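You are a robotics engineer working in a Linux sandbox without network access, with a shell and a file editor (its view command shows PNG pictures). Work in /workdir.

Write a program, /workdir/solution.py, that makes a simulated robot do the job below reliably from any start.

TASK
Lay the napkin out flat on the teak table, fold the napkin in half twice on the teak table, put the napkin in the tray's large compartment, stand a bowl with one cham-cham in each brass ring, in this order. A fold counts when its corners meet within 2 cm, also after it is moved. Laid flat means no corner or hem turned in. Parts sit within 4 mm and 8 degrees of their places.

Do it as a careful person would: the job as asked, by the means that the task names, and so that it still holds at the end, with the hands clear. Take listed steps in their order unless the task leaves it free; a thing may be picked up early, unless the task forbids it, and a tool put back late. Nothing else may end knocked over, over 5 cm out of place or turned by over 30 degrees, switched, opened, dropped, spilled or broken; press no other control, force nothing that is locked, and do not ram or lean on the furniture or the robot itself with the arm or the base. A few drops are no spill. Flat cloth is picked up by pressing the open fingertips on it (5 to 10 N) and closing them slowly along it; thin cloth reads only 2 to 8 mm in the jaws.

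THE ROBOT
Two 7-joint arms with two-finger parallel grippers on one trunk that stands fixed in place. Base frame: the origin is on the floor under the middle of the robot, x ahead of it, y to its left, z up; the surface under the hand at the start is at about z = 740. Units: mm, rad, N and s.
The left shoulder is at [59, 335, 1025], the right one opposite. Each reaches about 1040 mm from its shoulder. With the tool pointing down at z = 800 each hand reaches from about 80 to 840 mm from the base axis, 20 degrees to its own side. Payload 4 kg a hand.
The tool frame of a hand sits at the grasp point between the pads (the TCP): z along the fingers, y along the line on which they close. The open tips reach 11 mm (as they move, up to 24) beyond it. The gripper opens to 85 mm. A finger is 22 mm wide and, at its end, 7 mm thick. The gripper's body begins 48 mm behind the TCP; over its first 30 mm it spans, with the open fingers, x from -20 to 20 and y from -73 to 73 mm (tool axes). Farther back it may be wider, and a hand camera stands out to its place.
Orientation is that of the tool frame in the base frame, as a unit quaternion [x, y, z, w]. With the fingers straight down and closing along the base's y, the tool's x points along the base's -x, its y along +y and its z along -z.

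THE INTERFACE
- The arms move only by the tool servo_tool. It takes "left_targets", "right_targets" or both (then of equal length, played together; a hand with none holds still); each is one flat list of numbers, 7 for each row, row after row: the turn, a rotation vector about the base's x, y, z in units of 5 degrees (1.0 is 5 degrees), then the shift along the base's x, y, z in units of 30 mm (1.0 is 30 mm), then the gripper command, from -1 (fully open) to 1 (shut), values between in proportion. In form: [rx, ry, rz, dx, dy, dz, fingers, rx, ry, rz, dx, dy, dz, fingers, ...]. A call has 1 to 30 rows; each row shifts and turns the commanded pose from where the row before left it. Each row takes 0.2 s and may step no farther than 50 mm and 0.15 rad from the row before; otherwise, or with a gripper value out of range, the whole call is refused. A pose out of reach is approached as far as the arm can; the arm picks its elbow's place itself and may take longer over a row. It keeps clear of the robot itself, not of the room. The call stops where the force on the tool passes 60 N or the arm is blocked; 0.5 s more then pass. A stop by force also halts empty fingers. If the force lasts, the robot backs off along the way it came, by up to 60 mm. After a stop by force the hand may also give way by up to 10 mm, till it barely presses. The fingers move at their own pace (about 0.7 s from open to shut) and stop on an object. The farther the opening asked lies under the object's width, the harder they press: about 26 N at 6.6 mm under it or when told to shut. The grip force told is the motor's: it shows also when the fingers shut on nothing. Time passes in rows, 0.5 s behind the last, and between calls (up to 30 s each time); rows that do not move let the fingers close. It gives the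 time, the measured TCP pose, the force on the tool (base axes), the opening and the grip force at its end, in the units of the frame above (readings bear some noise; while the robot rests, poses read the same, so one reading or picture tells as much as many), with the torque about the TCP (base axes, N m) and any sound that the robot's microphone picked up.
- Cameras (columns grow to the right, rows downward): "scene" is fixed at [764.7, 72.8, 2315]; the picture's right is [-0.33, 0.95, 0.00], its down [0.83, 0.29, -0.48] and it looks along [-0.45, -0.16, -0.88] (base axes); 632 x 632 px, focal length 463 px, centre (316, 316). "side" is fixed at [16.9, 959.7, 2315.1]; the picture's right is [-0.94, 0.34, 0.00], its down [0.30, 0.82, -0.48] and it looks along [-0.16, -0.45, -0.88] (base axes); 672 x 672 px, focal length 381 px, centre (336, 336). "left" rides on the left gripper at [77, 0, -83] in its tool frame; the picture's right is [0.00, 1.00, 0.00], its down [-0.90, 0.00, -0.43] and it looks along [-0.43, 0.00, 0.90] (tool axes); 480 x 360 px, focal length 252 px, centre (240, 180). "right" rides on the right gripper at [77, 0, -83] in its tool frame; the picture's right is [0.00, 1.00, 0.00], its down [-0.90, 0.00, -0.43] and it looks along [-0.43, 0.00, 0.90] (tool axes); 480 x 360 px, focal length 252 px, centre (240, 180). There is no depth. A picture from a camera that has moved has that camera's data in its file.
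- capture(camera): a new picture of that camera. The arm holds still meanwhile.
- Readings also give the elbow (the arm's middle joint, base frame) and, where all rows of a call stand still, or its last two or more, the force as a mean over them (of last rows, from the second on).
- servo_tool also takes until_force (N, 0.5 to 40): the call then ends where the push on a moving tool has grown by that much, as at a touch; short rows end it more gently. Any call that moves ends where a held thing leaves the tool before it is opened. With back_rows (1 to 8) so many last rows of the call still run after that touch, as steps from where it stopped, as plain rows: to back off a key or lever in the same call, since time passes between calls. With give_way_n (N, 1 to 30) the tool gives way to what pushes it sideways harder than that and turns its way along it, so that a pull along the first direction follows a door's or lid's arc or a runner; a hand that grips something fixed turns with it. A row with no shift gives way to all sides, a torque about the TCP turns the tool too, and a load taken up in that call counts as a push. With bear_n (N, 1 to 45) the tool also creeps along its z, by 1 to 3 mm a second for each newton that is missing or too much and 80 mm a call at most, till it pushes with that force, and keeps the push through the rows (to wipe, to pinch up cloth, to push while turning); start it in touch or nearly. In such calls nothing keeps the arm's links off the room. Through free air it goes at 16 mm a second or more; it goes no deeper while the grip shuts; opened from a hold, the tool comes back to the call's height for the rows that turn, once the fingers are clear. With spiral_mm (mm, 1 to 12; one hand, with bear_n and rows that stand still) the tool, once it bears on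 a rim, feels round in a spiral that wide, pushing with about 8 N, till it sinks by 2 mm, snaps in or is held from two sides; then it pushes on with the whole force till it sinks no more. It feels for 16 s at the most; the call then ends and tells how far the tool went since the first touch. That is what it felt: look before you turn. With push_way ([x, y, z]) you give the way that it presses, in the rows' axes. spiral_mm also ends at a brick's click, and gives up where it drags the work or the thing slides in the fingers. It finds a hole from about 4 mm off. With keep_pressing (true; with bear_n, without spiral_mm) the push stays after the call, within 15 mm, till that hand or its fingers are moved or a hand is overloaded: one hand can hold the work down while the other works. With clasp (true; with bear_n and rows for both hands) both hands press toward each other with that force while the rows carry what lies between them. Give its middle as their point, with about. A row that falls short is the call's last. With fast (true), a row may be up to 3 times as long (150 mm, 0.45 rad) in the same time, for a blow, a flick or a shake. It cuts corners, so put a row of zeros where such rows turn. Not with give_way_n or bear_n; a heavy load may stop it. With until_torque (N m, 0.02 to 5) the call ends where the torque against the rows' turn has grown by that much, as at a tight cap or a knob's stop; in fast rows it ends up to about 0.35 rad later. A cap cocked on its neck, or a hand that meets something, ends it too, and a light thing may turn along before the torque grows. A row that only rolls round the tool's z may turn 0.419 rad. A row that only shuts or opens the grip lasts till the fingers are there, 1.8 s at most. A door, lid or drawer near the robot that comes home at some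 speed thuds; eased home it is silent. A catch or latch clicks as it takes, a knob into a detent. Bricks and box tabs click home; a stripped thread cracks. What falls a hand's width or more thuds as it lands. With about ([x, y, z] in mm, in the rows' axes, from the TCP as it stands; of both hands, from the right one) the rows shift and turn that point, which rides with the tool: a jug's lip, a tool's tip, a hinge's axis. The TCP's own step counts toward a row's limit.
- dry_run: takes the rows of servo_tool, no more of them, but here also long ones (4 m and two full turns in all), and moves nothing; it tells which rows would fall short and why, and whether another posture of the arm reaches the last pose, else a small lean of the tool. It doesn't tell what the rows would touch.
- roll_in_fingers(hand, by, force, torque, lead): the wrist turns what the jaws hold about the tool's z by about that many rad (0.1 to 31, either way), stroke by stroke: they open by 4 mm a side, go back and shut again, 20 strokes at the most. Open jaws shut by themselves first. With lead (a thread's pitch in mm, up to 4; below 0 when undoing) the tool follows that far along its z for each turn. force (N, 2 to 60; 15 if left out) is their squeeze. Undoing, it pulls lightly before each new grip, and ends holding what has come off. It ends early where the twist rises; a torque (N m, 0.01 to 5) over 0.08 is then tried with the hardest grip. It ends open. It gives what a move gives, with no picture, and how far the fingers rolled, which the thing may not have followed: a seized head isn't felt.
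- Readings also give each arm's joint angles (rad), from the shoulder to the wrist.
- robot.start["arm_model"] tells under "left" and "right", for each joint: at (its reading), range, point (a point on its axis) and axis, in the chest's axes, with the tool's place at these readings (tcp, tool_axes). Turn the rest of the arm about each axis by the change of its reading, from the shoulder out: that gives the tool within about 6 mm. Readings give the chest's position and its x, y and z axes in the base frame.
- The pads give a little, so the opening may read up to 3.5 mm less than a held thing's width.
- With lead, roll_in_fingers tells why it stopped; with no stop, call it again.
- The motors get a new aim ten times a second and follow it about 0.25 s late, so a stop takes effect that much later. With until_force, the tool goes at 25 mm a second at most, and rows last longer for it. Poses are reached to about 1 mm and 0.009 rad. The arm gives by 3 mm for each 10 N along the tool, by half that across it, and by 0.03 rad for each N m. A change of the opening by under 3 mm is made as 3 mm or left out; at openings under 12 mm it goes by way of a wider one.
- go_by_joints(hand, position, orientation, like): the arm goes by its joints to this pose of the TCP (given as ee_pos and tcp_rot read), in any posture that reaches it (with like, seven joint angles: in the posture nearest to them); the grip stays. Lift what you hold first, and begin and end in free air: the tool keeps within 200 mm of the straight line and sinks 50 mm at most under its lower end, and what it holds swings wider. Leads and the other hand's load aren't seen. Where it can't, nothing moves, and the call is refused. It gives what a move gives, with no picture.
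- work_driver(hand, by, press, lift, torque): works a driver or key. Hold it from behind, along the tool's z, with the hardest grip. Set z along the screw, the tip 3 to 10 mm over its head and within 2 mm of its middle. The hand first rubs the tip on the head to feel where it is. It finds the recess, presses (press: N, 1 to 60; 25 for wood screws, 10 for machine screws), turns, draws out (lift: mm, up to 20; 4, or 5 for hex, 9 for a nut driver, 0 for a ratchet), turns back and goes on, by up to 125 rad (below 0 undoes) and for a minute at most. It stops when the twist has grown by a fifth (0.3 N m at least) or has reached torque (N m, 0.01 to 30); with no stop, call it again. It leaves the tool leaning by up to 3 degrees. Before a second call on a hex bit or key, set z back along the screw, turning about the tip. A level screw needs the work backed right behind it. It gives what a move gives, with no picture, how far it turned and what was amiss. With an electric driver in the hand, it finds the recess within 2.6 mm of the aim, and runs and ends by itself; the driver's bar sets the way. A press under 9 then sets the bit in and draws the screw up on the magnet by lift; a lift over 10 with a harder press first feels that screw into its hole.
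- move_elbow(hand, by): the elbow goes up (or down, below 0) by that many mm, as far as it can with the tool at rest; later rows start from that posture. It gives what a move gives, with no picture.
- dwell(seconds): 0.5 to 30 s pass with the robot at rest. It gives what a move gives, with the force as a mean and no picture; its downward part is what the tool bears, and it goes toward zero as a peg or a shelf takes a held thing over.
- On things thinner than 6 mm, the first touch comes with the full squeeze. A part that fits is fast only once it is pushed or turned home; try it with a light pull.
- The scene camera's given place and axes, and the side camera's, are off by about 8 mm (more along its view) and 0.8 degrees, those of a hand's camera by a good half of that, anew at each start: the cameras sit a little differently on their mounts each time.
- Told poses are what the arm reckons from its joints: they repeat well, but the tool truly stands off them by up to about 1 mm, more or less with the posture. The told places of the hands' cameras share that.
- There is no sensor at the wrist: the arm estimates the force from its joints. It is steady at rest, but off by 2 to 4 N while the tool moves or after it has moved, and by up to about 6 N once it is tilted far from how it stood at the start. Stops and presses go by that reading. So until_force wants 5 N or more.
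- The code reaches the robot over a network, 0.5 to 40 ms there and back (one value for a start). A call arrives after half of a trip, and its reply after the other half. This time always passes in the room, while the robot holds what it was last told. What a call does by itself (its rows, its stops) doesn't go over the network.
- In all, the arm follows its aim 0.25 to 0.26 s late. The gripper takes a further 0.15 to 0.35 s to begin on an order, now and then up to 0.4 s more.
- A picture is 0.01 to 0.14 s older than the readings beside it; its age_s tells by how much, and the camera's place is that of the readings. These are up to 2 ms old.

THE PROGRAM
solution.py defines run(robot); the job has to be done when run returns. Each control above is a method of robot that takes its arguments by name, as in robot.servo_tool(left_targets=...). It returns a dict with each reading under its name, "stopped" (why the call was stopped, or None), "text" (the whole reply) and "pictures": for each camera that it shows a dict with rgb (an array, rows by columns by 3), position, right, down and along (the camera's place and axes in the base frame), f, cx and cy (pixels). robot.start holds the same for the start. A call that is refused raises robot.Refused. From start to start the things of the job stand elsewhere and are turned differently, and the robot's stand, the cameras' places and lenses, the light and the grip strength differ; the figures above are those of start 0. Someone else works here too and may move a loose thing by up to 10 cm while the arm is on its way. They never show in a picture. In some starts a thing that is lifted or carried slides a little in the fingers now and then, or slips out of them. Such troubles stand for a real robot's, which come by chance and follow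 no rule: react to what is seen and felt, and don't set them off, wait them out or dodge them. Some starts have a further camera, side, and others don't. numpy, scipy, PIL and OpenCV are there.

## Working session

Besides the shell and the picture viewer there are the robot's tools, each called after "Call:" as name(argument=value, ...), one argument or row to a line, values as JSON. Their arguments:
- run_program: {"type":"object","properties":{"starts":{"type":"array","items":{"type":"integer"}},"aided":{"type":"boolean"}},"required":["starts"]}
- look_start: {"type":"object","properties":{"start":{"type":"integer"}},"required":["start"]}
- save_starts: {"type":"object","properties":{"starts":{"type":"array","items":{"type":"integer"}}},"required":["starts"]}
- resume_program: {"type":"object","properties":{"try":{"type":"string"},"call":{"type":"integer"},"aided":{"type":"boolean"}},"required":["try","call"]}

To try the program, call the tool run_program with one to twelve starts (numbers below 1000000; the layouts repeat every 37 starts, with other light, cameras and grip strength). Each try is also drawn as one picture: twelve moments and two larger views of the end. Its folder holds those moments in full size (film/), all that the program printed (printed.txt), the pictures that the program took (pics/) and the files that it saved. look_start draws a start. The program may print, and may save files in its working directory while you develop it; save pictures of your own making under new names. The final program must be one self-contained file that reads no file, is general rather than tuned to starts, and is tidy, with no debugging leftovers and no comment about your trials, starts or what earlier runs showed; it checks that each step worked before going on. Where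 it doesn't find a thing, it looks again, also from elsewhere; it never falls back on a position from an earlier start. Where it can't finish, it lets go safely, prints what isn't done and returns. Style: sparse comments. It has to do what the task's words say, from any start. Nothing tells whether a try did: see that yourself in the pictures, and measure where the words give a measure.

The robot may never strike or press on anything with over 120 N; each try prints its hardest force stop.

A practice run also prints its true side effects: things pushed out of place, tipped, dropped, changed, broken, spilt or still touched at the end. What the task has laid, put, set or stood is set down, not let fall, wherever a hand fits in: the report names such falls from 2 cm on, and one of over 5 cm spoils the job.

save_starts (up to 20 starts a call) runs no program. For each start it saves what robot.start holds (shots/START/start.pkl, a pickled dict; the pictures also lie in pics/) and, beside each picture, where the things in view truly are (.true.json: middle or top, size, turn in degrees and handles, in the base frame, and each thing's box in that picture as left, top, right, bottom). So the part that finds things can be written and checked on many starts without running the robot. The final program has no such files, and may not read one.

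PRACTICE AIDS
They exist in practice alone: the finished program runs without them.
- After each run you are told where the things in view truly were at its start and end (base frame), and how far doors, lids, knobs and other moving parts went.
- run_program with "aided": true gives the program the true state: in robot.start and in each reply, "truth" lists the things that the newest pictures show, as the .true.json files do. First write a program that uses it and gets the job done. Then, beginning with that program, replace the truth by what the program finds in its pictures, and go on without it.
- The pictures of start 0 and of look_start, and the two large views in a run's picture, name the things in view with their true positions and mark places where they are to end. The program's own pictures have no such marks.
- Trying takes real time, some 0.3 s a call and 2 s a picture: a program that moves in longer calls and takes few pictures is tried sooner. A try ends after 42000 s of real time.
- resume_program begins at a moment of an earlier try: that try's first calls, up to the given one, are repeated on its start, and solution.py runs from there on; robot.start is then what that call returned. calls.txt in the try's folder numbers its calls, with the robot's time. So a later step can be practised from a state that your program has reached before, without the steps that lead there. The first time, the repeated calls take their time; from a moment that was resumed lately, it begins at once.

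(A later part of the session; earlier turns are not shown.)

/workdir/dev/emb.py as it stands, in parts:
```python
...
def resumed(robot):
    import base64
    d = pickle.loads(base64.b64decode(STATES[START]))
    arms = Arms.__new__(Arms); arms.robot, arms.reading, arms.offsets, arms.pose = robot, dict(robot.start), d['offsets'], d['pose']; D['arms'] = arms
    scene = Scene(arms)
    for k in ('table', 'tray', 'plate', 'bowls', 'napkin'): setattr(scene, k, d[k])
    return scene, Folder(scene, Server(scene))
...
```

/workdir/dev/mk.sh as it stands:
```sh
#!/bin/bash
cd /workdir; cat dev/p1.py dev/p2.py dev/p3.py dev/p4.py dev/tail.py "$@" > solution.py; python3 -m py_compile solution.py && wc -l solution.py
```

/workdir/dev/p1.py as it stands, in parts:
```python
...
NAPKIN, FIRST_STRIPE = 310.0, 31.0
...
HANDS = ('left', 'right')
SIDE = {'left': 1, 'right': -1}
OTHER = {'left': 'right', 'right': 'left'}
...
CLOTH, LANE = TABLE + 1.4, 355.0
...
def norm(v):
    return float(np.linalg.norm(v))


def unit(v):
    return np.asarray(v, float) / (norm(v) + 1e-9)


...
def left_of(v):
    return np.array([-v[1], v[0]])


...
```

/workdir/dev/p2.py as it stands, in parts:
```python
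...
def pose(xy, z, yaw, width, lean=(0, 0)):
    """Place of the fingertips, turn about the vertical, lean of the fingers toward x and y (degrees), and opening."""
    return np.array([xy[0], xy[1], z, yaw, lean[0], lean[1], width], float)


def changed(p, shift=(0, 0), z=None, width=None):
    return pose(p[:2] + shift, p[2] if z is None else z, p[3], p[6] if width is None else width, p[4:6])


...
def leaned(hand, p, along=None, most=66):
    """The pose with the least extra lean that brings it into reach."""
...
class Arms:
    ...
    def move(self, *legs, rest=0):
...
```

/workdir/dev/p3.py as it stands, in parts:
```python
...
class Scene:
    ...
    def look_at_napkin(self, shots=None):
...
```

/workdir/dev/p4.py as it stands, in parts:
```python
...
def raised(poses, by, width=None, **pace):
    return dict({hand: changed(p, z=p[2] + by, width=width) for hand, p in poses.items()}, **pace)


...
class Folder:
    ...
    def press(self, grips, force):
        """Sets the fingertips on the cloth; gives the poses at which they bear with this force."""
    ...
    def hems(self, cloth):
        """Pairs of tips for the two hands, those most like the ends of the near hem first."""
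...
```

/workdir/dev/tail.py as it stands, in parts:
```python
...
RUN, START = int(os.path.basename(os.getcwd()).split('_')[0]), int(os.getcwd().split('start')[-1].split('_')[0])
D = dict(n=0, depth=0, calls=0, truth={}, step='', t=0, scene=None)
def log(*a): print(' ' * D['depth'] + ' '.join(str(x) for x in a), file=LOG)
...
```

```bash
cd /workdir && cat dev/cl.py dev/rv.py dev/caps.py dev/vt.py dev/emb.py; ls runs; ls runs/021_start41; nproc; free -g
```

```text
import sys,glob,pickle,cv2,numpy as np
sys.path.insert(0,'/workdir/dev')
from caps import sheet,label
cols,size=int(sys.argv[1]),int(sys.argv[2]);ims=[]
for r in sys.argv[3:]:
    fs=sorted(glob.glob(r+'/cloth_*.pkl')) if not r.endswith('.pkl') else [r]
    row=[]
    for f in fs[:cols] if not r.endswith('.pkl') else fs:
        d=pickle.load(open(f,'rb'));im=d['rgb'].astype('f');im=np.ascontiguousarray((255*np.clip(im/np.percentile(im,99),0,1)**.8).astype('u1'))
        px=lambda p:tuple(int(round(v)) for v in (np.array(p[:2])-d['origin'])[::-1])
        for p,s,t in d['corners']:
            cv2.circle(im,px(p),4,(0,255,0) if s>.85 and t>.5 else (255,255,0),-1)
            cv2.putText(im,f'{s*100:.0f}/{t*100:.0f}',px(p+[-8,-25]),0,.55,(0,0,0),3);cv2.putText(im,f'{s*100:.0f}/{t*100:.0f}',px(p+[-8,-25]),0,.55,(255,255,255),1)
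        if d['truth']:
            for q in d['truth'][0]['own_corners']: cv2.circle(im,px(q),8,(255,0,255),2)
        im=im[40:-40,40:-40]
        row.append(label(cv2.resize(im,(size,size),interpolation=cv2.INTER_AREA),f.split('start')[1].split('/')[0]+' '+f[-6:-4]+' '+d['after']+(' %.2f'%d['truth'][0]['lies_open'] if d['truth'] else '')))
    ims+=row+([np.zeros((size,size,3),'u1')]*(cols-len(row)) if not r.endswith('.pkl') else [])
sheet(ims,cols)
# rv.py runs... : per run, cloth plans (cropped) and the hand pictures taken outside of looks
import sys,glob,subprocess
sys.path.insert(0,'/workdir/dev')
from caps import *
n=int(sys.argv[1]);ims=[]
for d0 in sys.argv[2:]:
    row=[]
    for f in sorted(glob.glob(d0+'/cloth_*.pkl'))[-n:]:
        d=pickle.load(open(f,'rb'));im=d['rgb'].astype('f');im=np.ascontiguousarray((255*np.clip(im/np.percentile(im,99),0,1)**1.3).astype('u1'))
        c=np.clip((d['outline'].mean(0)-d['origin']).astype(int),125,395);im=cv2.resize(im[c[0]-125:c[0]+125,c[1]-125:c[1]+125],None,fx=1.5,fy=1.5,interpolation=cv2.INTER_CUBIC)
        if d['truth']:
            for k,q in enumerate(d['truth'][0]['own_corners']): cv2.circle(im,tuple(int(v) for v in 1.5*(np.array(q[:2])-d['origin']-c+125)[::-1]),4,[(255,0,255),(0,255,0),(0,0,255),(0,255,255)][k],1)
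        row.append(label(im,d0.split('/')[-1]+' '+d['after']))
    row+=[cv2.resize(load(f)[2]['rgb'][:300,90:390],(375,375)) for f in sorted(glob.glob(d0+'/cap_*_stow.pkl'))]
    ims.append(row)
m=max(map(len,ims));k=max(1,5//m) if m>2 else 2
sheet([i for r in ims for i in r+[np.zeros((375,375,3),'u1')]*(m-len(r))],m*k)
import sys,pickle,glob,os,cv2,numpy as np
def load(f):
    d=pickle.load(open(f,'rb'));h=os.path.basename(f).split('_')[2].split('.')[0];return d,h,d['pictures'][h]
def sheet(ims,cols,out='dev/t.png'):
    H=max(i.shape[0] for i in ims);W=max(i.shape[1] for i in ims);o=[]
    for i in ims:
        if i.ndim==2:i=np.dstack([i]*3)
        c=np.zeros((H,W,3),np.uint8);c[:i.shape[0],:i.shape[1]]=i;o.append(c)
    while len(o)%cols:o.append(np.zeros_like(o[0]))
    cv2.imwrite(out,np.vstack([np.hstack(o[i:i+cols]) for i in range(0,len(o),cols)])[...,::-1])
def label(im,t):
    im=np.ascontiguousarray(im).copy();cv2.putText(im,t,(3,14),0,.5,(255,255,0),1);return im
if __name__=='__main__':
    cols,sc=int(sys.argv[1]),float(sys.argv[2]);ims=[]
    for f in sys.argv[3:]:
        d,h,p=load(f);im=cv2.resize(p['rgb'],None,fx=sc,fy=sc,interpolation=cv2.INTER_AREA if sc<1 else cv2.INTER_CUBIC)
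        ims.append(label(im,f.split('start')[1].split('/')[0]+' '+os.path.basename(f)[4:-4]))
    sheet(ims,cols)
import sys,glob,pickle,os,time
sys.path.insert(0,'/workdir/dev')
from caps import *
exec(open('/workdir/dev/p1.py').read())
np.set_printoptions(precision=1,suppress=True)
_O={}
def offs(s):
    if s not in _O:
        f=f'/workdir/dev/off/{s}.pkl'
        if not os.path.exists(f):
            os.makedirs('/workdir/dev/off',exist_ok=True)
            d=pickle.load(open(f'/workdir/shots/{s}/start.pkl','rb'));pickle.dump({h:mount_offset(d['pictures'][h]) for h in HANDS},open(f,'wb'))
        _O[s]=pickle.load(open(f,'rb'))
    return _O[s]
def shot(f):
    d,h,p=load(f)
    o=d['offsets'] if 'offsets' in d else offs(int(f.split('start')[1].split('/')[0]))
    T={}
    for t in d.get('truth',[]):T.setdefault(t['name'],[]).append(t)
    return Shot(p,o[h]),T
def px(plan,p): return tuple(int(round(v)) for v in ((np.array(p[:2])-plan.origin)/plan.scale)[::-1])
def img(plan): return np.ascontiguousarray((255*np.clip(plan.rgb/max(np.percentile(plan.rgb,99),1),0,1)**.8).astype('u1'))
def draw(c,T=None):
    im=img(c.plan)
    for p in c.outline[::3]: cv2.circle(im,px(c.plan,p),0,(0,255,255),-1)
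    for k in c.corners:
        u=px(c.plan,k.place);cv2.circle(im,u,3,(0,255,0) if k.clean else (255,255,0),-1)
        cv2.putText(im,f'{k.square*100:.0f}/{k.pattern*100:.0f}',px(c.plan,k.place-16*k.inward+[4,-18]),0,.4,(255,255,255),1)
    if T and 'napkin' in T:
        for q in T['napkin'][0]['own_corners']: cv2.circle(im,px(c.plan,q),5,(255,0,255),1)
    return im
class Fake:
    def __init__(s,d): s.rgb=d['rgb'].astype(np.float32); s.centre=np.array([0,0,1e6])
    def sample(s,p): return s.rgb.copy(), s.rgb.sum(-1)>0
def replay(f):
    d=pickle.load(open(f,'rb'));plan=Plan([Fake(d)],CLOTH,d['origin']+260,260,1.)
    return Cloth(plan,np.ones(plan.seen.shape,bool)),d
# usage: emb.py state.pkl... -> dev/states.py  (states as literals, keyed by (start, call))
import sys,pickle,base64,re
out={}
for f in sys.argv[1:]:
    s=int(f.split('start')[1].split('/')[0]);out[s]=base64.b64encode(open(f,'rb').read()).decode()
open('/workdir/dev/states.py','w').write('STATES = '+repr(out)+'''
def resumed(robot):
    import base64
    d = pickle.loads(base64.b64decode(STATES[START]))
    arms = Arms.__new__(Arms); arms.robot, arms.reading, arms.offsets, arms.pose = robot, dict(robot.start), d['offsets'], d['pose']; D['arms'] = arms
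    scene = Scene(arms)
    for k in ('table', 'tray', 'plate', 'bowls', 'napkin'): setattr(scene, k, d[k])
    return scene, Folder(scene, Server(scene))
def side_pose(hand, at, direction, distance=300, lean=60):
    d = way(direction); p = pose((0, 0), 0, nearest([direction + 180 + k * 360 for k in (-1, 0, 1)], 180 * SIDE[hand]), OPEN, lean * d)
    tcp, turn = tool_frame(p)
    p[:3] = at - turn.apply(CAMERA_AT + distance * np.array([-0.174, 0, 0.985])) - tcp
    return p
''')
003_start0
004_start0
004_start37
006_start0
006_start111
006_start148
006_start185
006_start222
006_start259
006_start296
006_start333
006_start37
006_start370
006_start407
006_start74
007_start0
007_start111
007_start185
007_start37
008_start0
009_start0
009_start111
009_start148
009_start185
009_start37
009_start74
010_start148
011_start148
012_start148
013_start148
014_start148
015_start148
016_start1
016_start11
016_start13
016_start2
016_start21
016_start22
016_start23
016_start25
016_start3
016_start33
016_start7
016_start9
017_start23
017_start37
018_start0
018_start11
018_start12
018_start13
018_start22
018_start7
019_start13
019_start2
019_start21
019_start25
019_start3
019_start39
019_start40
019_start44
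019_start46
019_start58
019_start62
019_start7
020_start22
020_start27
020_start3
020_start50
020_start6
020_start8
021_start38
021_start41
021_start42
021_start43
021_start45
021_start47
021_start51
021_start54
021_start59
021_start64
021_start77
021_start87
022_start77
023_start77
024_start77
025_start77
026_start77
027_start77
028_start77
calls.txt
cap_000_left_survey.pkl
cap_001_right_survey.pkl
cap_002_left_survey.pkl
cap_003_right_survey.pkl
cap_004_left_look_at_napkin.pkl
cap_005_right_look_at_napkin.pkl
cap_006_left_look_at_napkin.pkl
cap_007_right_look_at_napkin.pkl
cap_008_left_look_at_napkin.pkl
cap_009_right_look_at_napkin.pkl
cap_010_left_look_at_napkin.pkl
cap_011_right_look_at_napkin.pkl
cap_012_left_look_at_napkin.pkl
cap_013_right_look_at_napkin.pkl
cap_014_left_look_at_napkin.pkl
cap_015_right_look_at_napkin.pkl
cloth_01.pkl
cloth_02.pkl
cloth_03.pkl
cloth_04.pkl
cloth_05.pkl
cloth_06.pkl
cloth_07.pkl
film
film.png
log.txt
pics
printed.txt
solution.py
state_14_spread.pkl
state_32_spread.pkl
state_50_fold_first.pkl
state_61_fold_second.pkl
state_72_stow.pkl
2
               total        used        free      shared  buff/cache   available
Mem:               3           0           3           0           0           3
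Swap:              0           0           0
```

```bash
cd /workdir && python3 dev/cl.py 6 300 runs/021_start{41,45,59,42,38,64}
```

```text
(no output)
```

View /workdir/dev/t.png

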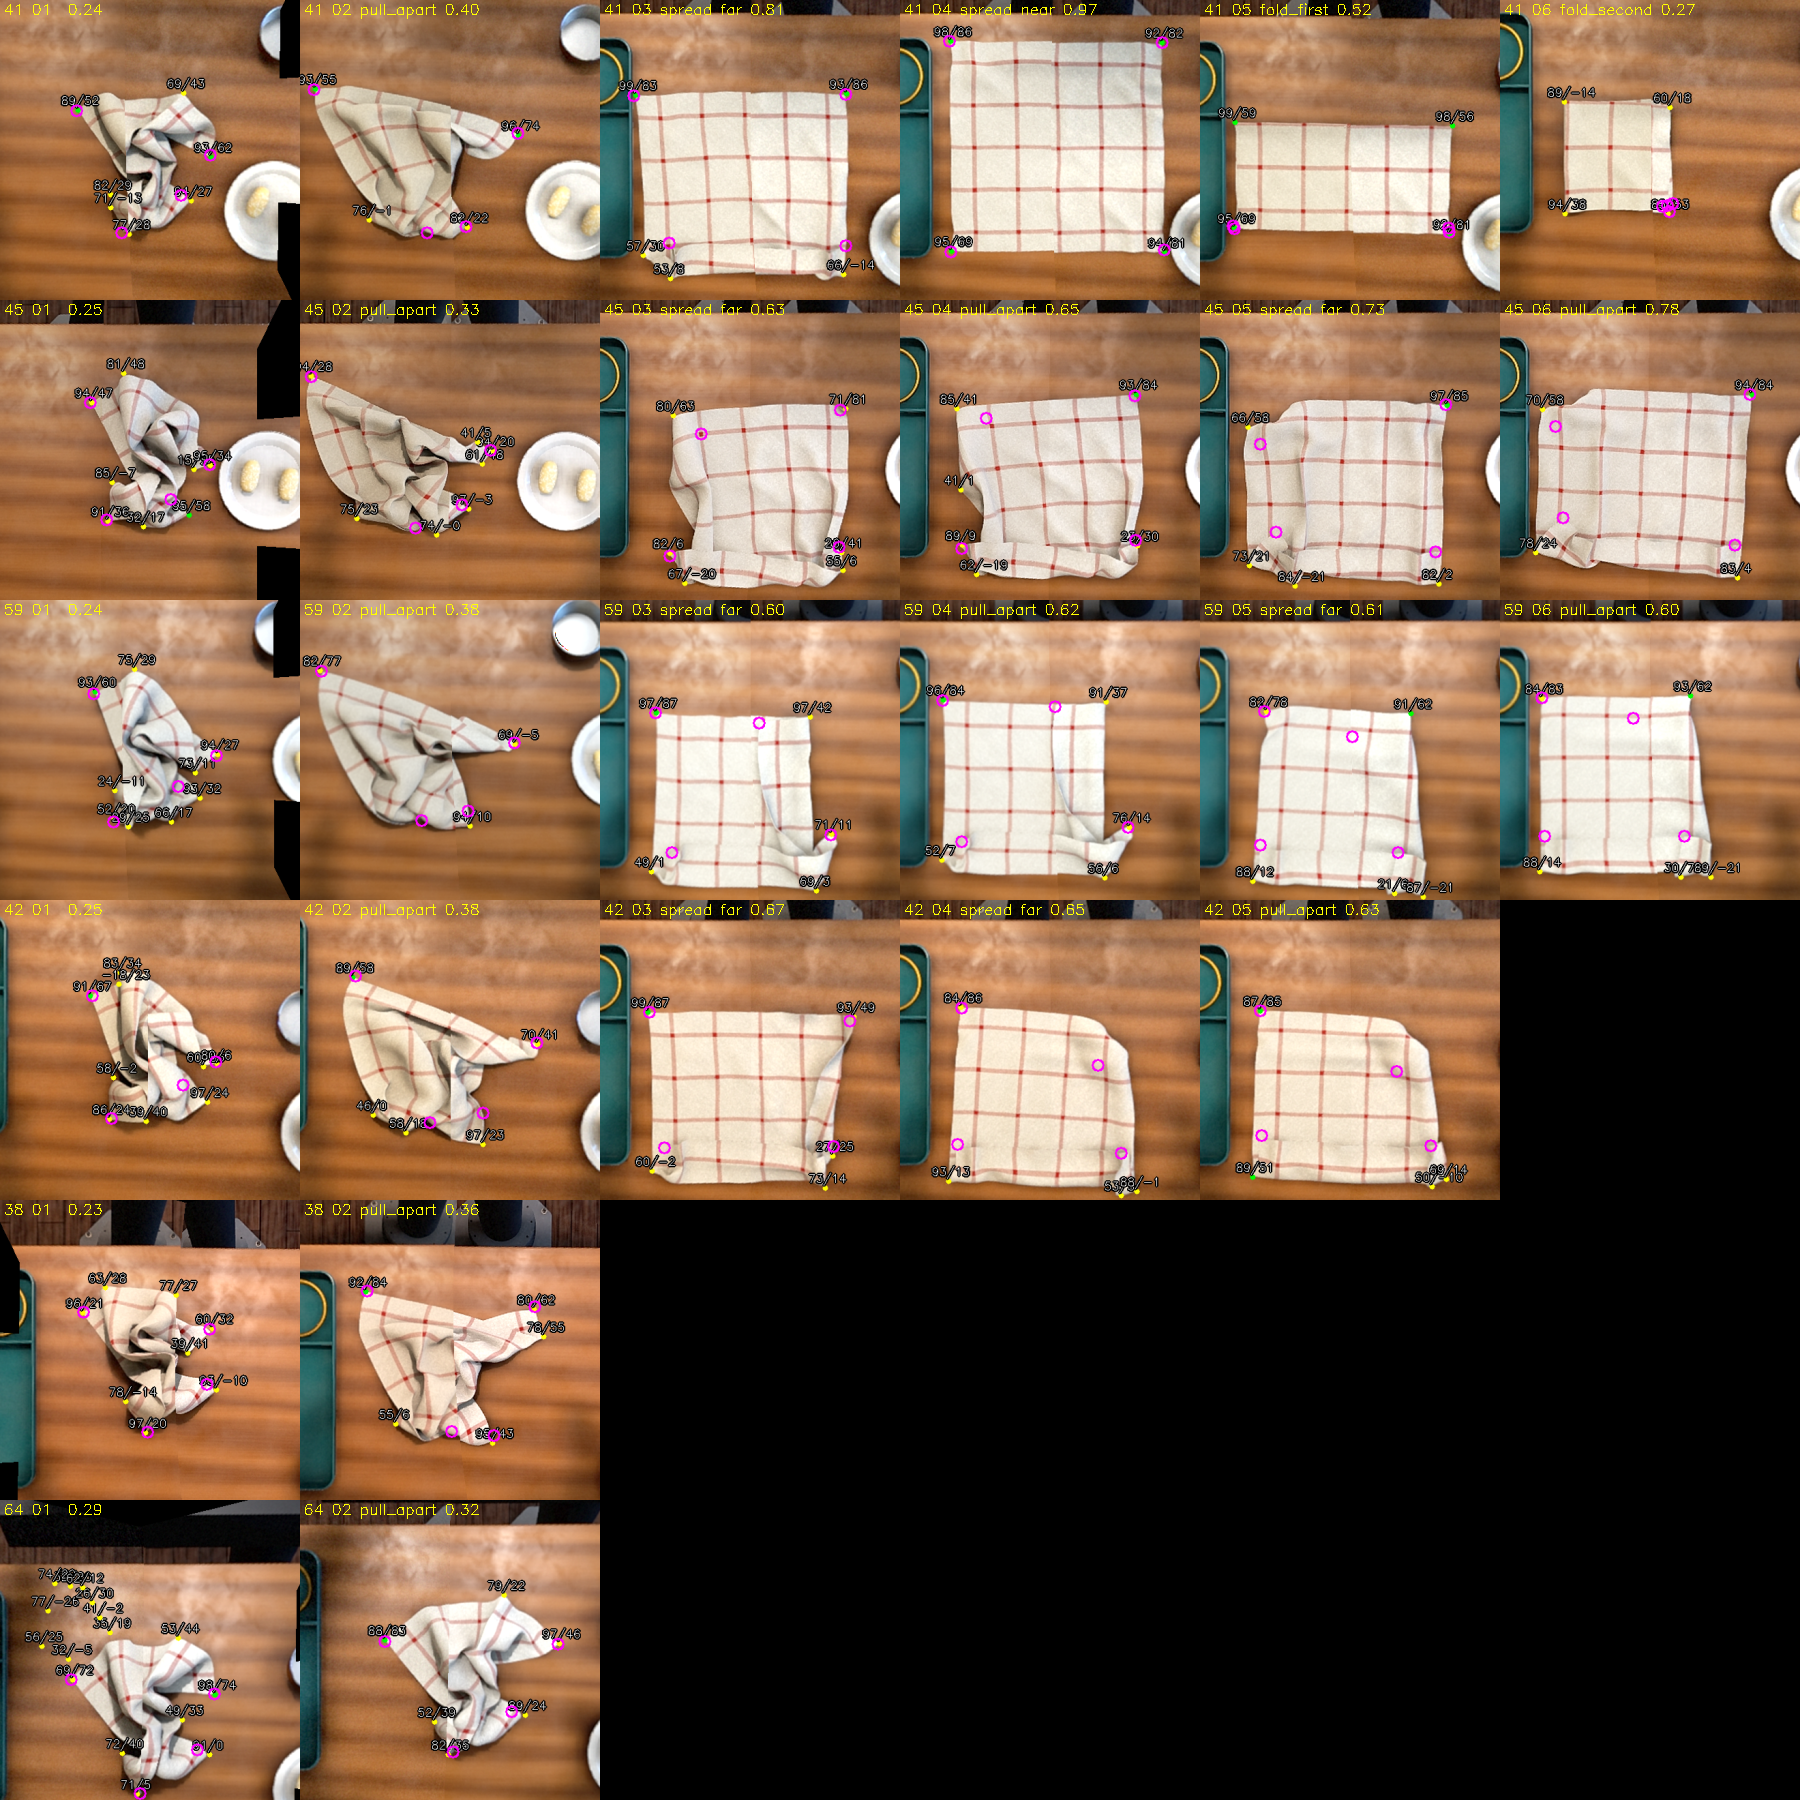

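```bash
cd /workdir && python3 dev/cl.py 6 300 runs/021_start{43,47,51,54,77,87}; cp dev/t.png dev/t1.png; ls runs/019_*/cloth_* runs/020_*/cloth_* | sed 's/\/cloth.*//' | uniq -c | tr '\n' ' '; python3 dev/cl.py 8 230 runs/020_start*/cloth_0[1-4].pkl runs/019_start*/cloth_0[12].pkl
```

```text
      3 runs/019_start13       3 runs/019_start2       3 runs/019_start21       3 runs/019_start25       2 runs/019_start39       2 runs/019_start40       1 runs/019_start44       2 runs/019_start46       2 runs/019_start58       1 runs/019_start62       3 runs/019_start7       9 runs/020_start22       6 runs/020_start27       9 runs/020_start3       9 runs/020_start50       6 runs/020_start6       6 runs/020_start8 
```

View /workdir/dev/t1.png

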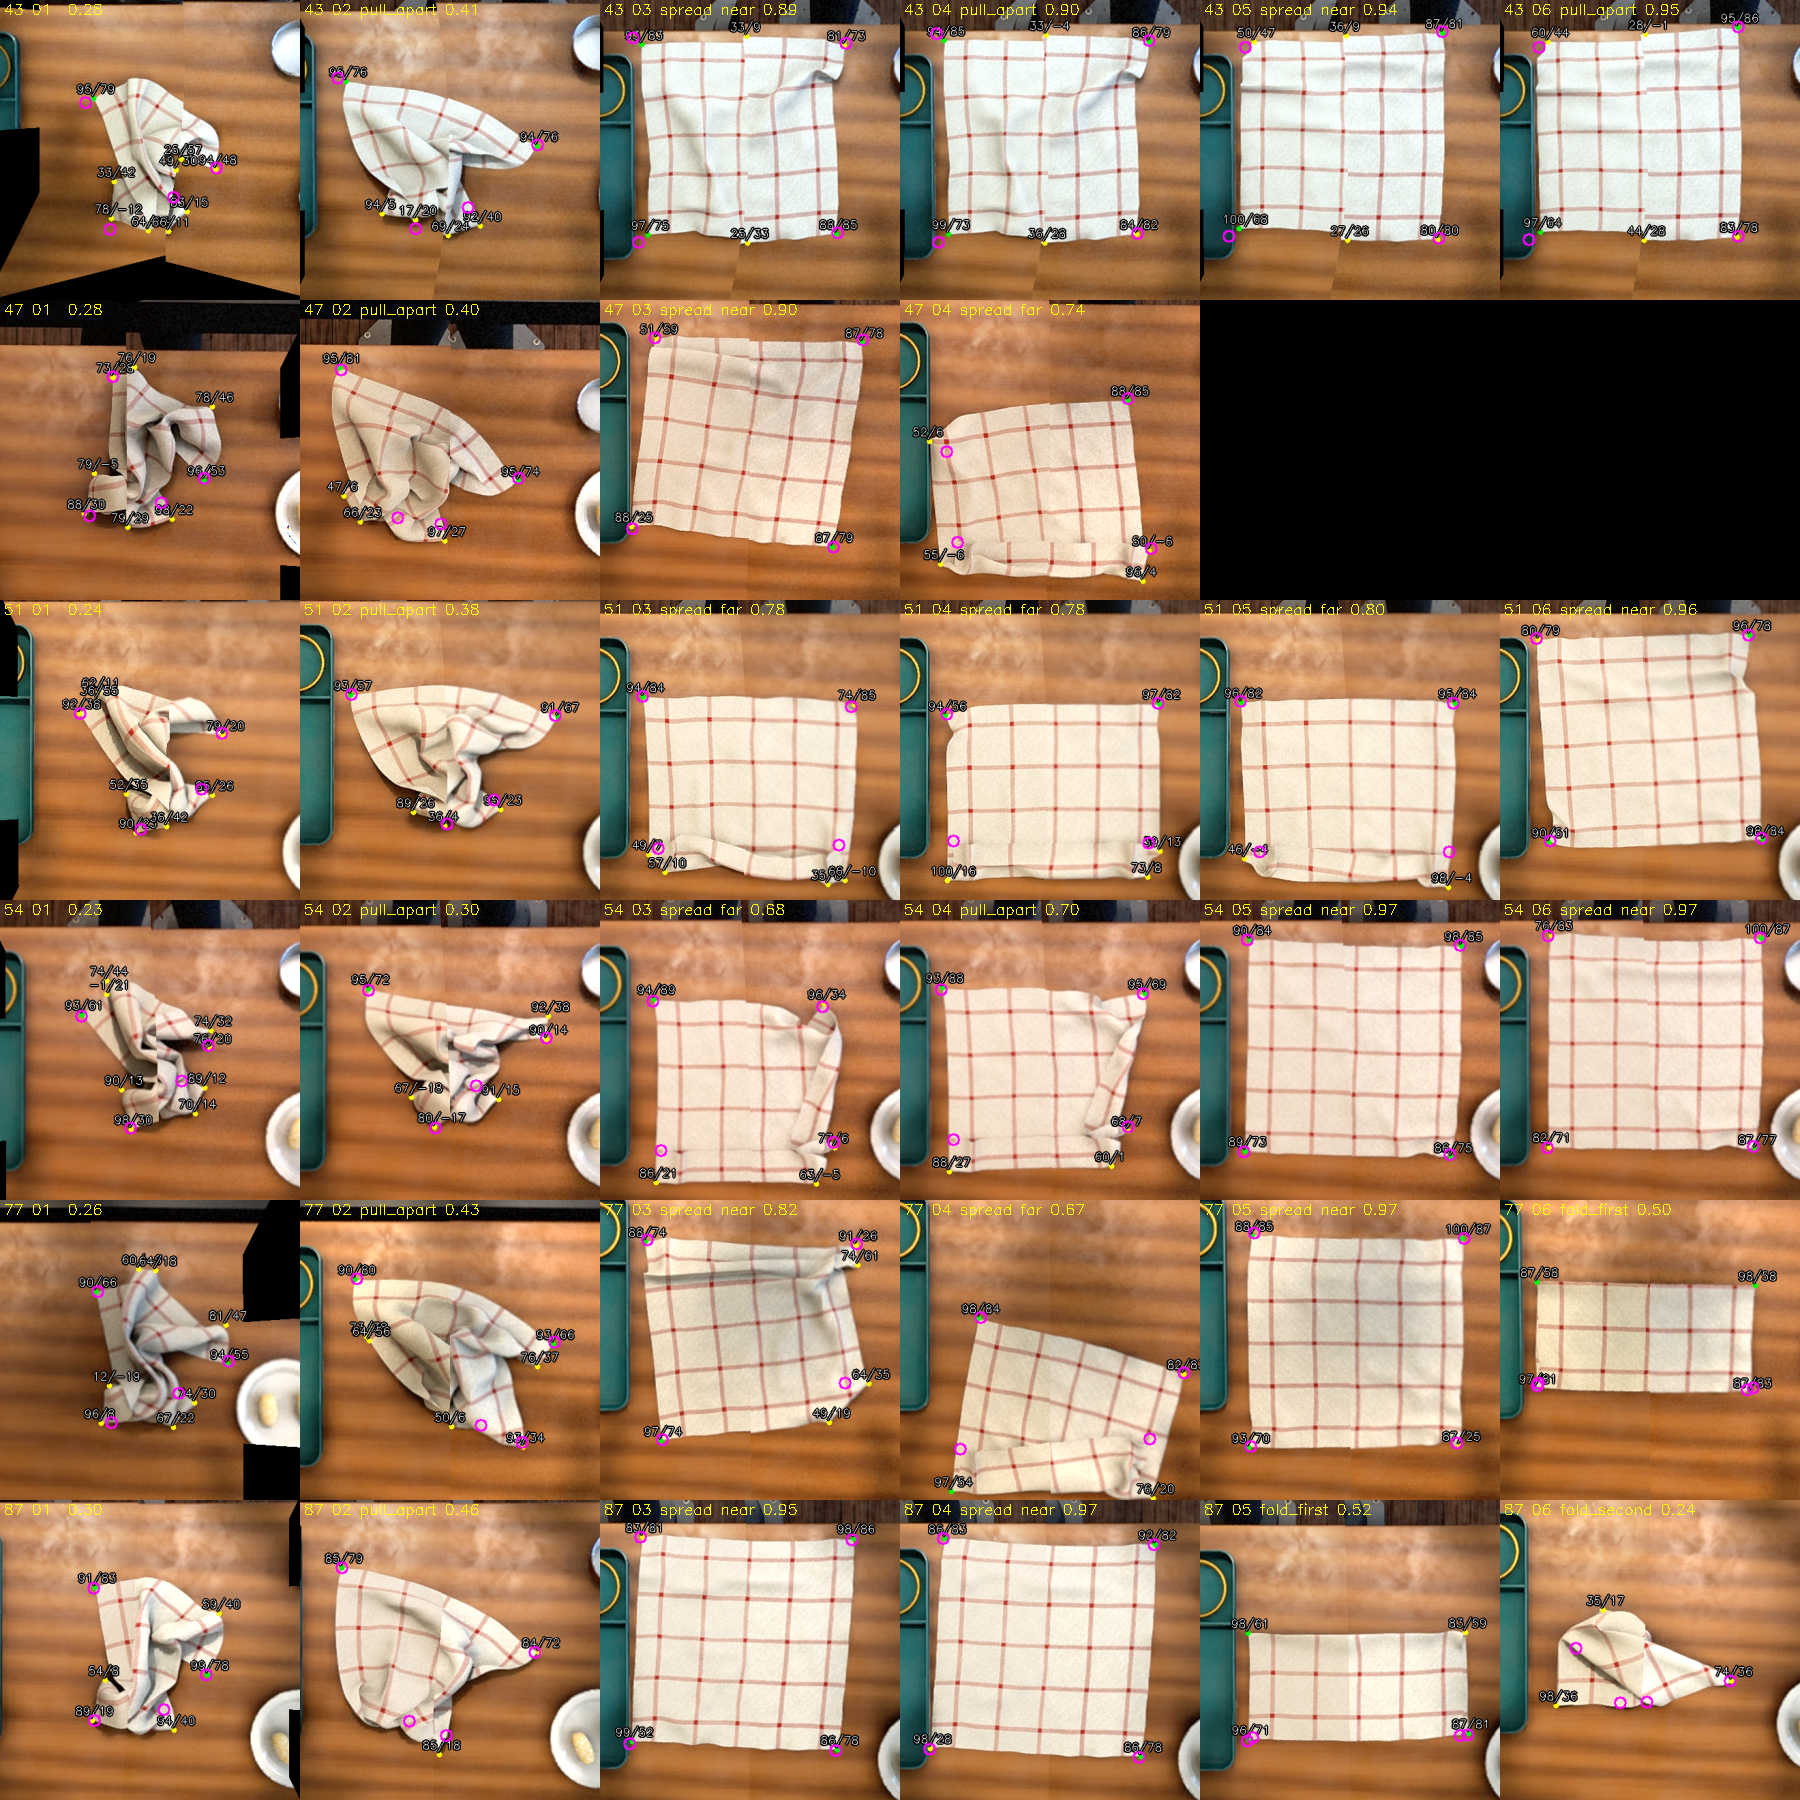

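View /workdir/dev/t.png

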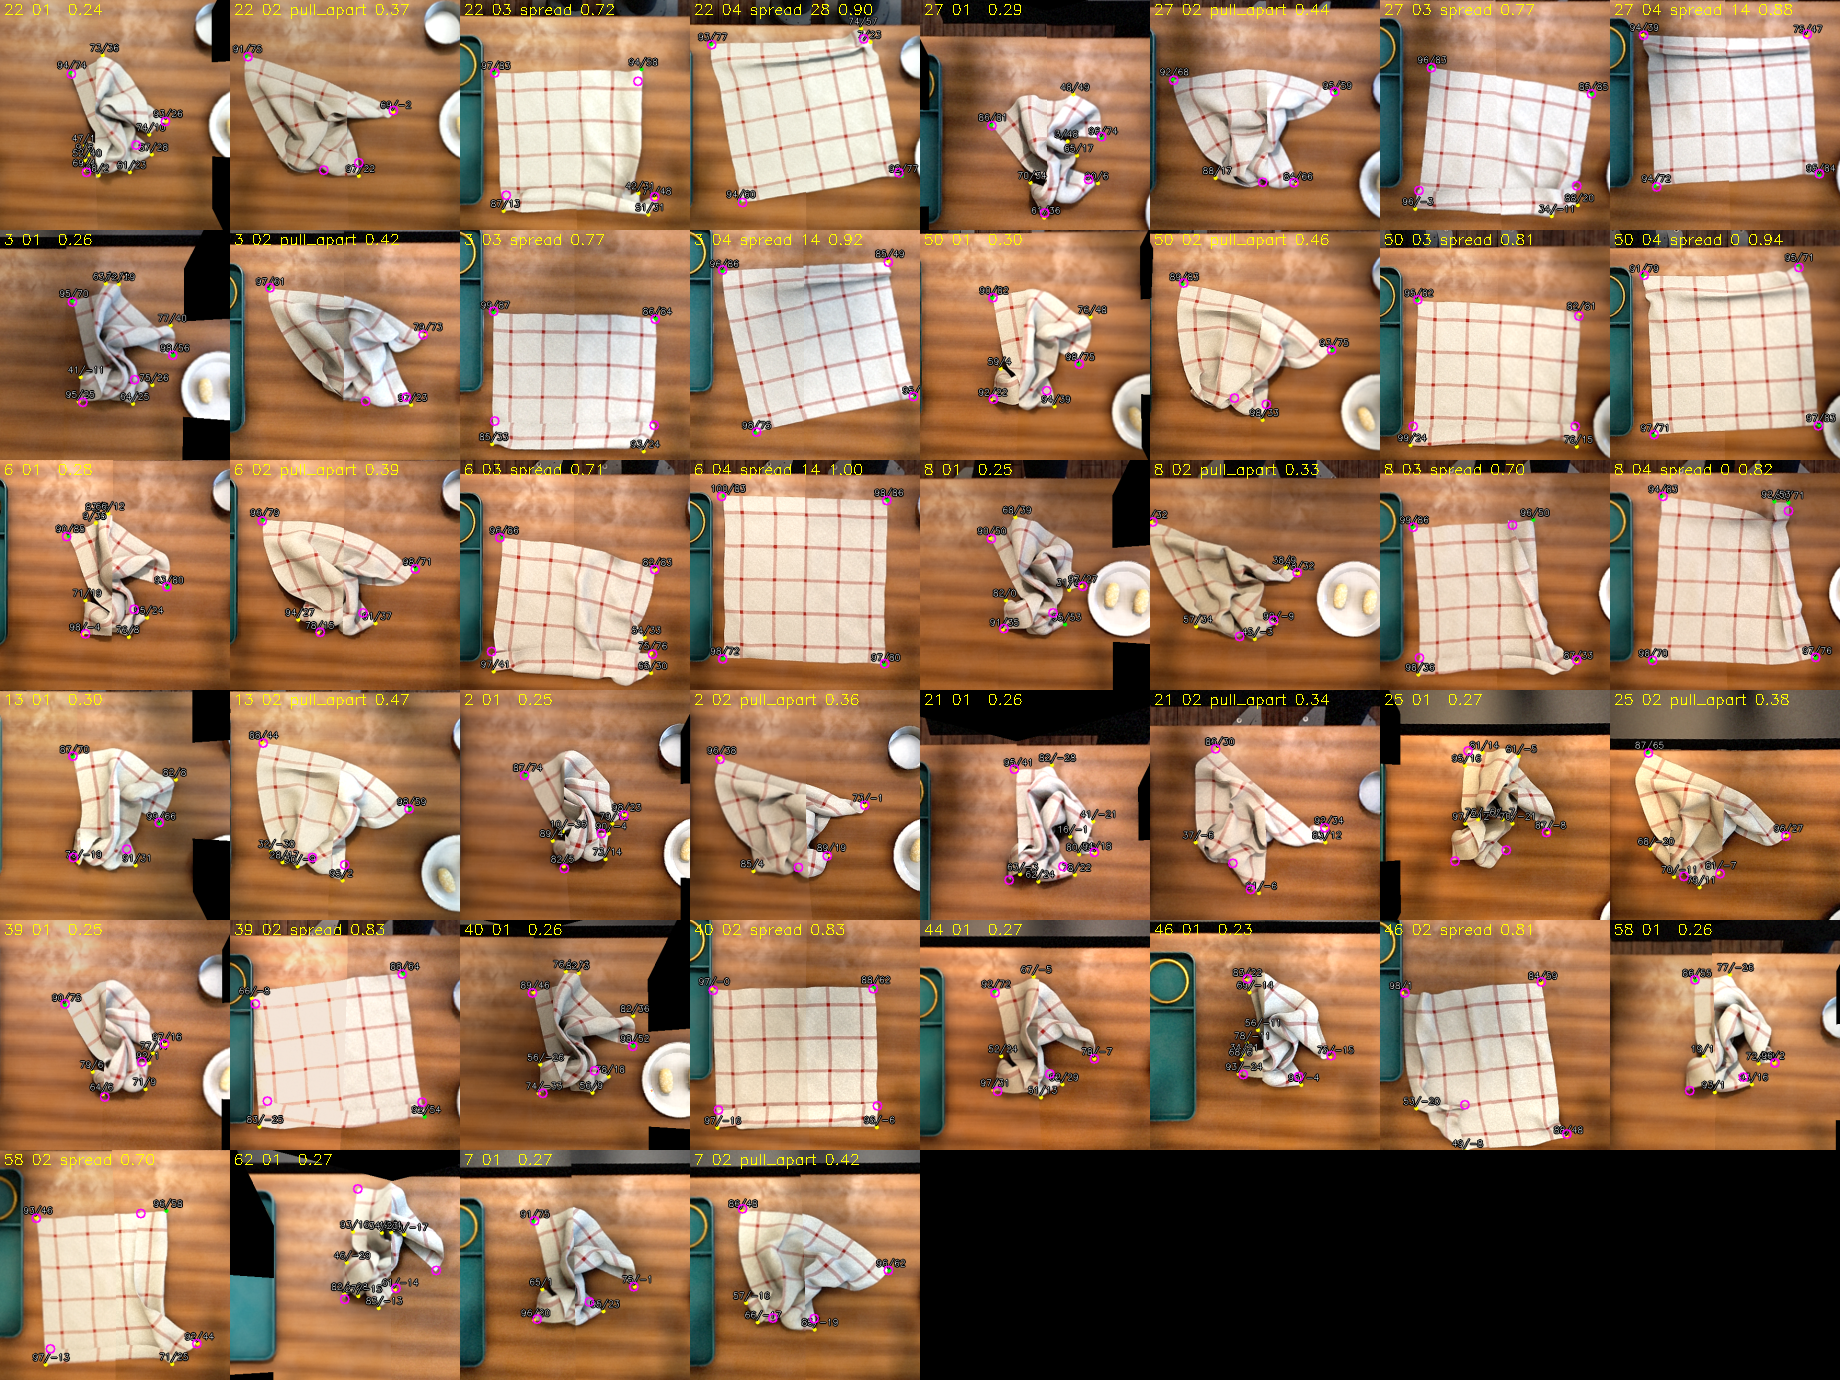

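```bash
cd /workdir && ls runs/021_start59/state* runs/021_start45/state* runs/021_start42/state*; grep -E "^ *(>|= TRUE \[\[)" runs/021_start59/log.txt | cut -c1-170 | head -30
cat > dev/x6.py <<'EOF'
def trial(robot):
    scene, f = resumed(robot); arms = scene.arms
    V = RUN - 29; D['tag'] = f' V{V}'
    cloth = scene.look_at_napkin()
    tips = f.hems(cloth)[0]
    good = max(HANDS, key=lambda h: tips[h].pattern); bad = OTHER[good]
    along = unit(tips[bad].place - tips[good].place); L = norm(tips[bad].place - tips[good].place)
    inward = left_of(along) * SIDE[good]
    force, before, width, turn = [(4, -12, 0, 0), (3, 15, 0, 0), (6, -12, 0, 0), (4, -12, 20, 90)][V % 4]
    start = tips[good].place + (2 * L - NAPKIN - before) * along + 20 * inward
    end = tips[good].place + (NAPKIN + 25) * along + 14 * inward
    log(good, L, start, end)
    grips = {good: leaned(good, pose(tips[good].place + 18 * along + 20 * inward, CLOTH, 230 * SIDE[good], 0)),
             bad: leaned(bad, pose(start, CLOTH + (1.5 if before < 0 else 0), (180 + turn) * SIDE[bad], width))}
    p = f.press(grips, force)
    p[good] = changed(p[good], z=p[good][2] - 0.33 * (16 - force))
    arms.move(p, rest=2)
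    n = int(norm(end - start) / 40)
    for k in range(1, n + 1):
        arms.move({good: p[good], bad: changed(p[bad], (end - start) * k / n), 'step': 8})
    arms.move(raised(arms.pose, 30, step=15))
    D['last'] = 'sweep'
    scene.look_at_napkin()
EOF
python3 dev/emb.py $(ls -v runs/021_start59/state*spread* | sed -n 2p); dev/mk.sh dev/states.py dev/x6.py
```

```text
runs/021_start42/state_14_spread.pkl
runs/021_start42/state_30_spread.pkl
runs/021_start42/state_54_spread.pkl
runs/021_start45/state_14_spread.pkl
runs/021_start45/state_38_spread.pkl
runs/021_start59/state_14_spread.pkl
runs/021_start59/state_38_spread.pkl
> survey
> look_at_napkin
= TRUE [[774, -157, 741], [722, -62, 740], [677, -6, 741], [586, -186, 748]] 0.24 818.0 meet [108, 72, 202, 190, 179, 184]
> pull_apart
> look_at_napkin
= TRUE [[773, -144, 742], [759, -76, 741], [659, -8, 741], [554, -291, 741]] 0.38 792.0 meet [69, 121, 302, 264, 177, 297]
> spread False
 > corner_grips
 > pinch {'left': array([644.4, -37.3, 741.4, 127.6,   0. ,   0. ,  46. ]), 'right': array([ 572. , -264.9,  741.4, -190. ,    0. ,    0. ,   46. ])}
 > stretch [ 439. -167.] 330.0
> look_at_napkin
= TRUE [[569, -306, 741], [584, -154, 742], [748, -49, 741], [774, -282, 741]] 0.6 771.0 meet [153, 195, 234, 206, 313, 229]
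> pull_apart
> look_at_napkin
= TRUE [[551, -325, 741], [560, -160, 742], [737, -53, 741], [758, -297, 741]] 0.62 771.0 meet [165, 207, 245, 209, 330, 241]
> spread False
 > corner_grips
 > pinch {'left': array([ 567.5, -116.3,  741.4,  180.7,    0. ,    0. ,   46. ]), 'right': array([ 565.4, -293.6,  741.4, -181.9,    0. ,    0. ,   46. ])}
 > stretch [ 439. -167.] 330.0
> look_at_napkin
= TRUE [[763, -299, 742], [774, -97, 746], [604, -164, 741], [567, -293, 741]] 0.61 770.0 meet [202, 183, 134, 196, 209, 285]
> pull_apart
> look_at_napkin
= TRUE [[750, -322, 742], [750, -117, 745], [577, -192, 741], [547, -326, 741]] 0.6 769.0 meet [205, 189, 137, 203, 216, 291]
1276 solution.py
```

Call:
resume_program(
  try="021_start59",
  call=38,
  aided=true,
)

```text
start 59: the program ran to its end; ended at 91 s after 15 calls; force stops 0; side effects: none; picture: runs/029_start59/film.png
truly, at the start (base frame, mm): napkin middle [686.0, -104.0, 767.0], its own corners [[774.0, -157.0, 741.0], [722.0, -62.0, 740.0], [677.0, -6.0, 741.0], [586.0, -186.0, 748.0]], 24% lying open; teak table top [733.0, -142.0, 740.0], turned 90.0 degrees; tray's large compartment top [684.0, -450.0, 744.0], turned 90.0 degrees; steel katori bowl middle [515.0, 267.0, 754.0], turned -65.0 degrees; coconut cham-cham middle [675.0, 169.0, 755.0], turned -162.0 degrees; steel katori bowl middle [504.0, 80.0, 754.0], turned 83.0 degrees; coconut cham-cham middle [692.0, 117.0, 755.0], turned -162.0 degrees; sweets plate middle [684.0, 143.0, 748.0], turned 108.0 degrees
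truly, at the end (base frame, mm): napkin middle [688.0, -174.0, 744.0], its own corners [[552.0, -323.0, 741.0], [544.0, -69.0, 741.0], [719.0, -52.0, 741.0], [755.0, -291.0, 741.0]], 63% lying open; teak table top [733.0, -142.0, 740.0], turned 90.0 degrees; tray's large compartment top [684.0, -450.0, 744.0], turned 90.0 degrees; steel katori bowl middle [515.0, 267.0, 754.0], turned -65.0 degrees; coconut cham-cham middle [675.0, 169.0, 755.0], turned -162.0 degrees; steel katori bowl middle [504.0, 80.0, 754.0], turned 83.0 degrees; coconut cham-cham middle [692.0, 117.0, 755.0], turned -162.0 degrees; teal tray middle [633.0, -450.0, 749.0], turned -90.0 degrees; sweets plate middle [684.0, 143.0, 748.0], turned 108.0 degrees
```

Call:
resume_program(
  try="021_start59",
  call=38,
  aided=true,
)

```text
start 59: the program ran to its end; ended at 92 s after 16 calls; force stops 0; side effects: none; picture: runs/030_start59/film.png
truly, at the start (base frame, mm): napkin middle [686.0, -104.0, 767.0], its own corners [[774.0, -157.0, 741.0], [722.0, -62.0, 740.0], [677.0, -6.0, 741.0], [586.0, -186.0, 748.0]], 24% lying open; teak table top [733.0, -142.0, 740.0], turned 90.0 degrees; tray's large compartment top [684.0, -450.0, 744.0], turned 90.0 degrees; steel katori bowl middle [515.0, 267.0, 754.0], turned -65.0 degrees; coconut cham-cham middle [675.0, 169.0, 755.0], turned -162.0 degrees; steel katori bowl middle [504.0, 80.0, 754.0], turned 83.0 degrees; coconut cham-cham middle [692.0, 117.0, 755.0], turned -162.0 degrees; sweets plate middle [684.0, 143.0, 748.0], turned 108.0 degrees
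truly, at the end (base frame, mm): napkin middle [696.0, -179.0, 744.0], its own corners [[553.0, -321.0, 741.0], [557.0, -78.0, 761.0], [737.0, -53.0, 741.0], [757.0, -297.0, 741.0]], 64% lying open; teak table top [733.0, -142.0, 740.0], turned 90.0 degrees; tray's large compartment top [684.0, -450.0, 744.0], turned 90.0 degrees; steel katori bowl middle [515.0, 267.0, 754.0], turned -65.0 degrees; coconut cham-cham middle [675.0, 169.0, 755.0], turned -162.0 degrees; steel katori bowl middle [504.0, 80.0, 754.0], turned 83.0 degrees; coconut cham-cham middle [692.0, 117.0, 755.0], turned -162.0 degrees; teal tray middle [633.0, -450.0, 749.0], turned -90.0 degrees; sweets plate middle [684.0, 143.0, 748.0], turned 108.0 degrees
```

```bash
cd /workdir; for r in runs/029* runs/030*; do cut -c1-200 $r/log.txt | grep -v cap_ | tail -22; done; python3 dev/cl.py 4 440 runs/029*/cloth_* runs/030*/cloth_*
```

```text
> look_at_napkin
 #1 servo 70.1 l [660.4 -31.2 980.7] F[-1.   1.3 -1.1] w85.3/0.1 r [ 683.3 -357.8  985.4] F[ 0.7  0.3 -0.1] w85.3/0.0  
= cloth [ 682.9 -201. ] area 0.639 True flat False quad [[553, -322], [807, -325], [807, -63], [557, -100]] [([553, -324], 0.97, 0.86), ([786, -325], 0.56, 0.12), ([737, -50], 0.76, 0.3), ([553, -85],
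= TRUE [[551, -325, 741], [560, -160, 742], [737, -53, 741], [758, -297, 741]] 0.62 771.0 meet [165, 207, 245, 209, 330, 241]
right 238.8779932170006 [ 573.2 -144.5] [567.4  10.7]
#4 servo 74.6 l [ 571.2 -144.9  864.5] F[-0.6 -0.2 -0.9] w0.0/27.6 r [ 573.4 -306.6  864.9] F[ 0.1 -0.8  0.8] w0.0/25.5  
#5 servo 75.9 l [ 571.7 -145.1  793.6] F[-0.5 -0.3 -0.1] w0.0/28.6 r [ 572.7 -306.3  793.4] F[ 0.4 -1.2  1. ] w0.0/25.4  
#6 servo 77.4 l [ 571.8 -144.9  765.8] F[-0.3  0.6  0.9] w0.0/28.4 r [ 572.2 -306.3  765.3] F[-0.1 -0.9  0.4] w0.0/24.9  
#7 servo 78.5 l [ 571.8 -144.9  765.6] F[-0.4  0.7  1.4] w0.0/28.2 r [ 573.6 -306.4  764.8] F[-1.9 -0.9  8.9] w0.0/25.5  
#8 servo 80.6 l [569.4 -93.  765.5] F[ 0.2 -0.9  0.8] w0.0/28.1 r [ 573.6 -306.4  764.8] F[-1.9 -0.9  9. ] w0.0/25.3  
#9 servo 82.5 l [567.2 -40.8 765.6] F[-1.1 -1.2 -0.6] w0.0/28.2 r [ 573.6 -306.4  764.8] F[-2.1 -0.9  9.2] w0.0/25.2  
#10 servo 84.5 l [565.3  10.7 765.3] F[-0.5 -0.3 -1. ] w0.0/28.4 r [ 573.6 -306.4  764.8] F[-2.  -0.9  8.8] w0.0/25.3  
#11 servo 85.4 l [565.2  10.7 794.8] F[-0.9  0.3 -1.6] w0.0/27.7 r [ 573.  -306.8  790.3] F[ 0.9 -0.2 -0.2] w0.0/25.5  
> look_at_napkin
 #12 servo 86.3 l [565.8  10.3 865. ] F[-0.1  0.5 -1.8] w0.0/28.7 r [ 572.8 -306.   865.9] F[-0.1 -0.9  0. ] w0.0/25.4  
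 #13 servo 90.6 l [660.1 -30.4 980.4] F[ 0.6 -0.1 -1.6] w85.3/0.0 r [ 682.6 -357.8  984.9] F[ 0.  -0.2 -0.1] w85.3/0.0  
= cloth [ 673.1 -189.5] area 0.663 True flat False quad [[555, -322], [805, -316], [792, -83], [552, -46]] [([543, -65], 0.45, 0.48), ([553, -323], 0.96, 0.87), ([784, -317], 0.52, 0.08), ([719, -50],
= TRUE [[552, -323, 741], [544, -69, 741], [719, -52, 741], [755, -291, 741]] 0.63 772.0 meet [254, 176, 242, 206, 318, 306]
real 86
> look_at_napkin
 #1 servo 70.1 l [660.3 -31.4 980.5] F[-1.   1.3 -1.1] w85.3/0.0 r [ 683.1 -358.   985.3] F[ 0.7  0.3 -0.1] w85.3/0.1  
= cloth [ 682.7 -201. ] area 0.638 True flat False quad [[553, -322], [805, -325], [807, -63], [557, -100]] [([552, -324], 0.94, 0.86), ([786, -326], 0.57, 0.11), ([737, -51], 0.74, 0.26), ([553, -85]
= TRUE [[551, -325, 741], [560, -160, 742], [737, -53, 741], [758, -297, 741]] 0.62 771.0 meet [165, 207, 245, 209, 330, 241]
right 238.75882800098748 [ 572.7 -171.8] [568.1  10.8]
#4 servo 74.6 l [ 570.2 -171.3  864.1] F[-0.8 -0.4 -0.6] w0.0/28.1 r [ 570.9 -306.3  865.5] F[ 0.3  0.3 -0.1] w0.0/25.5  
#5 servo 75.9 l [ 570.3 -171.7  792.2] F[ 0.2 -0.1 -0.7] w0.0/27.8 r [ 571.1 -306.6  793.6] F[ 0.5 -1.1  0.7] w0.0/25.8  
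#6 servo 77.4 l [ 570.9 -172.   765.1] F[-0.4  0.4  0.7] w0.0/27.9 r [ 570.6 -306.3  765.6] F[ 0.  -1.1  0.4] w0.0/25.5  
#7 servo 78.5 l [ 570.8 -171.9  765.2] F[-0.5  0.5  0.4] w0.0/28.5 r [ 571.7 -306.4  765.1] F[-1.7 -1.2  9. ] w0.0/25.7  
#8 servo 80.2 l [ 569.4 -125.7  765. ] F[ 0.2 -0.5 -0.3] w0.0/28.1 r [ 572.  -306.1  765.1] F[-1.9 -1.3  8.8] w0.0/25.5  
#9 servo 82.0 l [567.7 -80.5 765.2] F[-0.1 -0.6 -2. ] w0.0/28.2 r [ 572.  -306.1  765.1] F[-1.9 -1.3  8.7] w0.0/25.4  
#10 servo 83.7 l [567.4 -34.7 764.9] F[-0.7 -0.8 -1.1] w0.0/28.4 r [ 571.9 -306.1  765.1] F[-1.9 -1.3  8.7] w0.0/25.5  
#11 servo 85.4 l [565.8  10.5 765.3] F[-0.7 -0.3 -0.9] w0.0/27.7 r [ 571.9 -306.1  765.1] F[-1.9 -1.2  8.8] w0.0/25.1  
#12 servo 86.3 l [565.9  10.5 795. ] F[-0.2  1.1 -1.9] w0.0/27.9 r [ 571.2 -306.2  790.9] F[ 0.2 -0.6  0.3] w0.0/26.5  
> look_at_napkin
 #13 servo 87.4 l [565.6  10.4 865.1] F[-0.4  0.7 -1.2] w0.0/27.6 r [ 571.  -306.8  865.8] F[ 0.6 -0.4 -0.3] w0.0/25.7  
 #14 servo 91.7 l [660.1 -30.6 979.6] F[-0.7 -0.2 -0.8] w85.3/0.2 r [ 682.9 -358.4  985.8] F[-0.9  0.6 -0.4] w85.3/0.0  
= cloth [ 679.6 -193.5] area 0.667 True flat False quad [[555, -320], [806, -325], [805, -89], [560, -50]] [([551, -76], 0.49, 0.22), ([554, -321], 0.94, 0.87), ([784, -326], 0.56, 0.05), ([737, -51],
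= TRUE [[553, -321, 741], [557, -78, 761], [737, -53, 741], [757, -297, 741]] 0.64 771.0 meet [244, 183, 245, 205, 325, 297]
real 114
```

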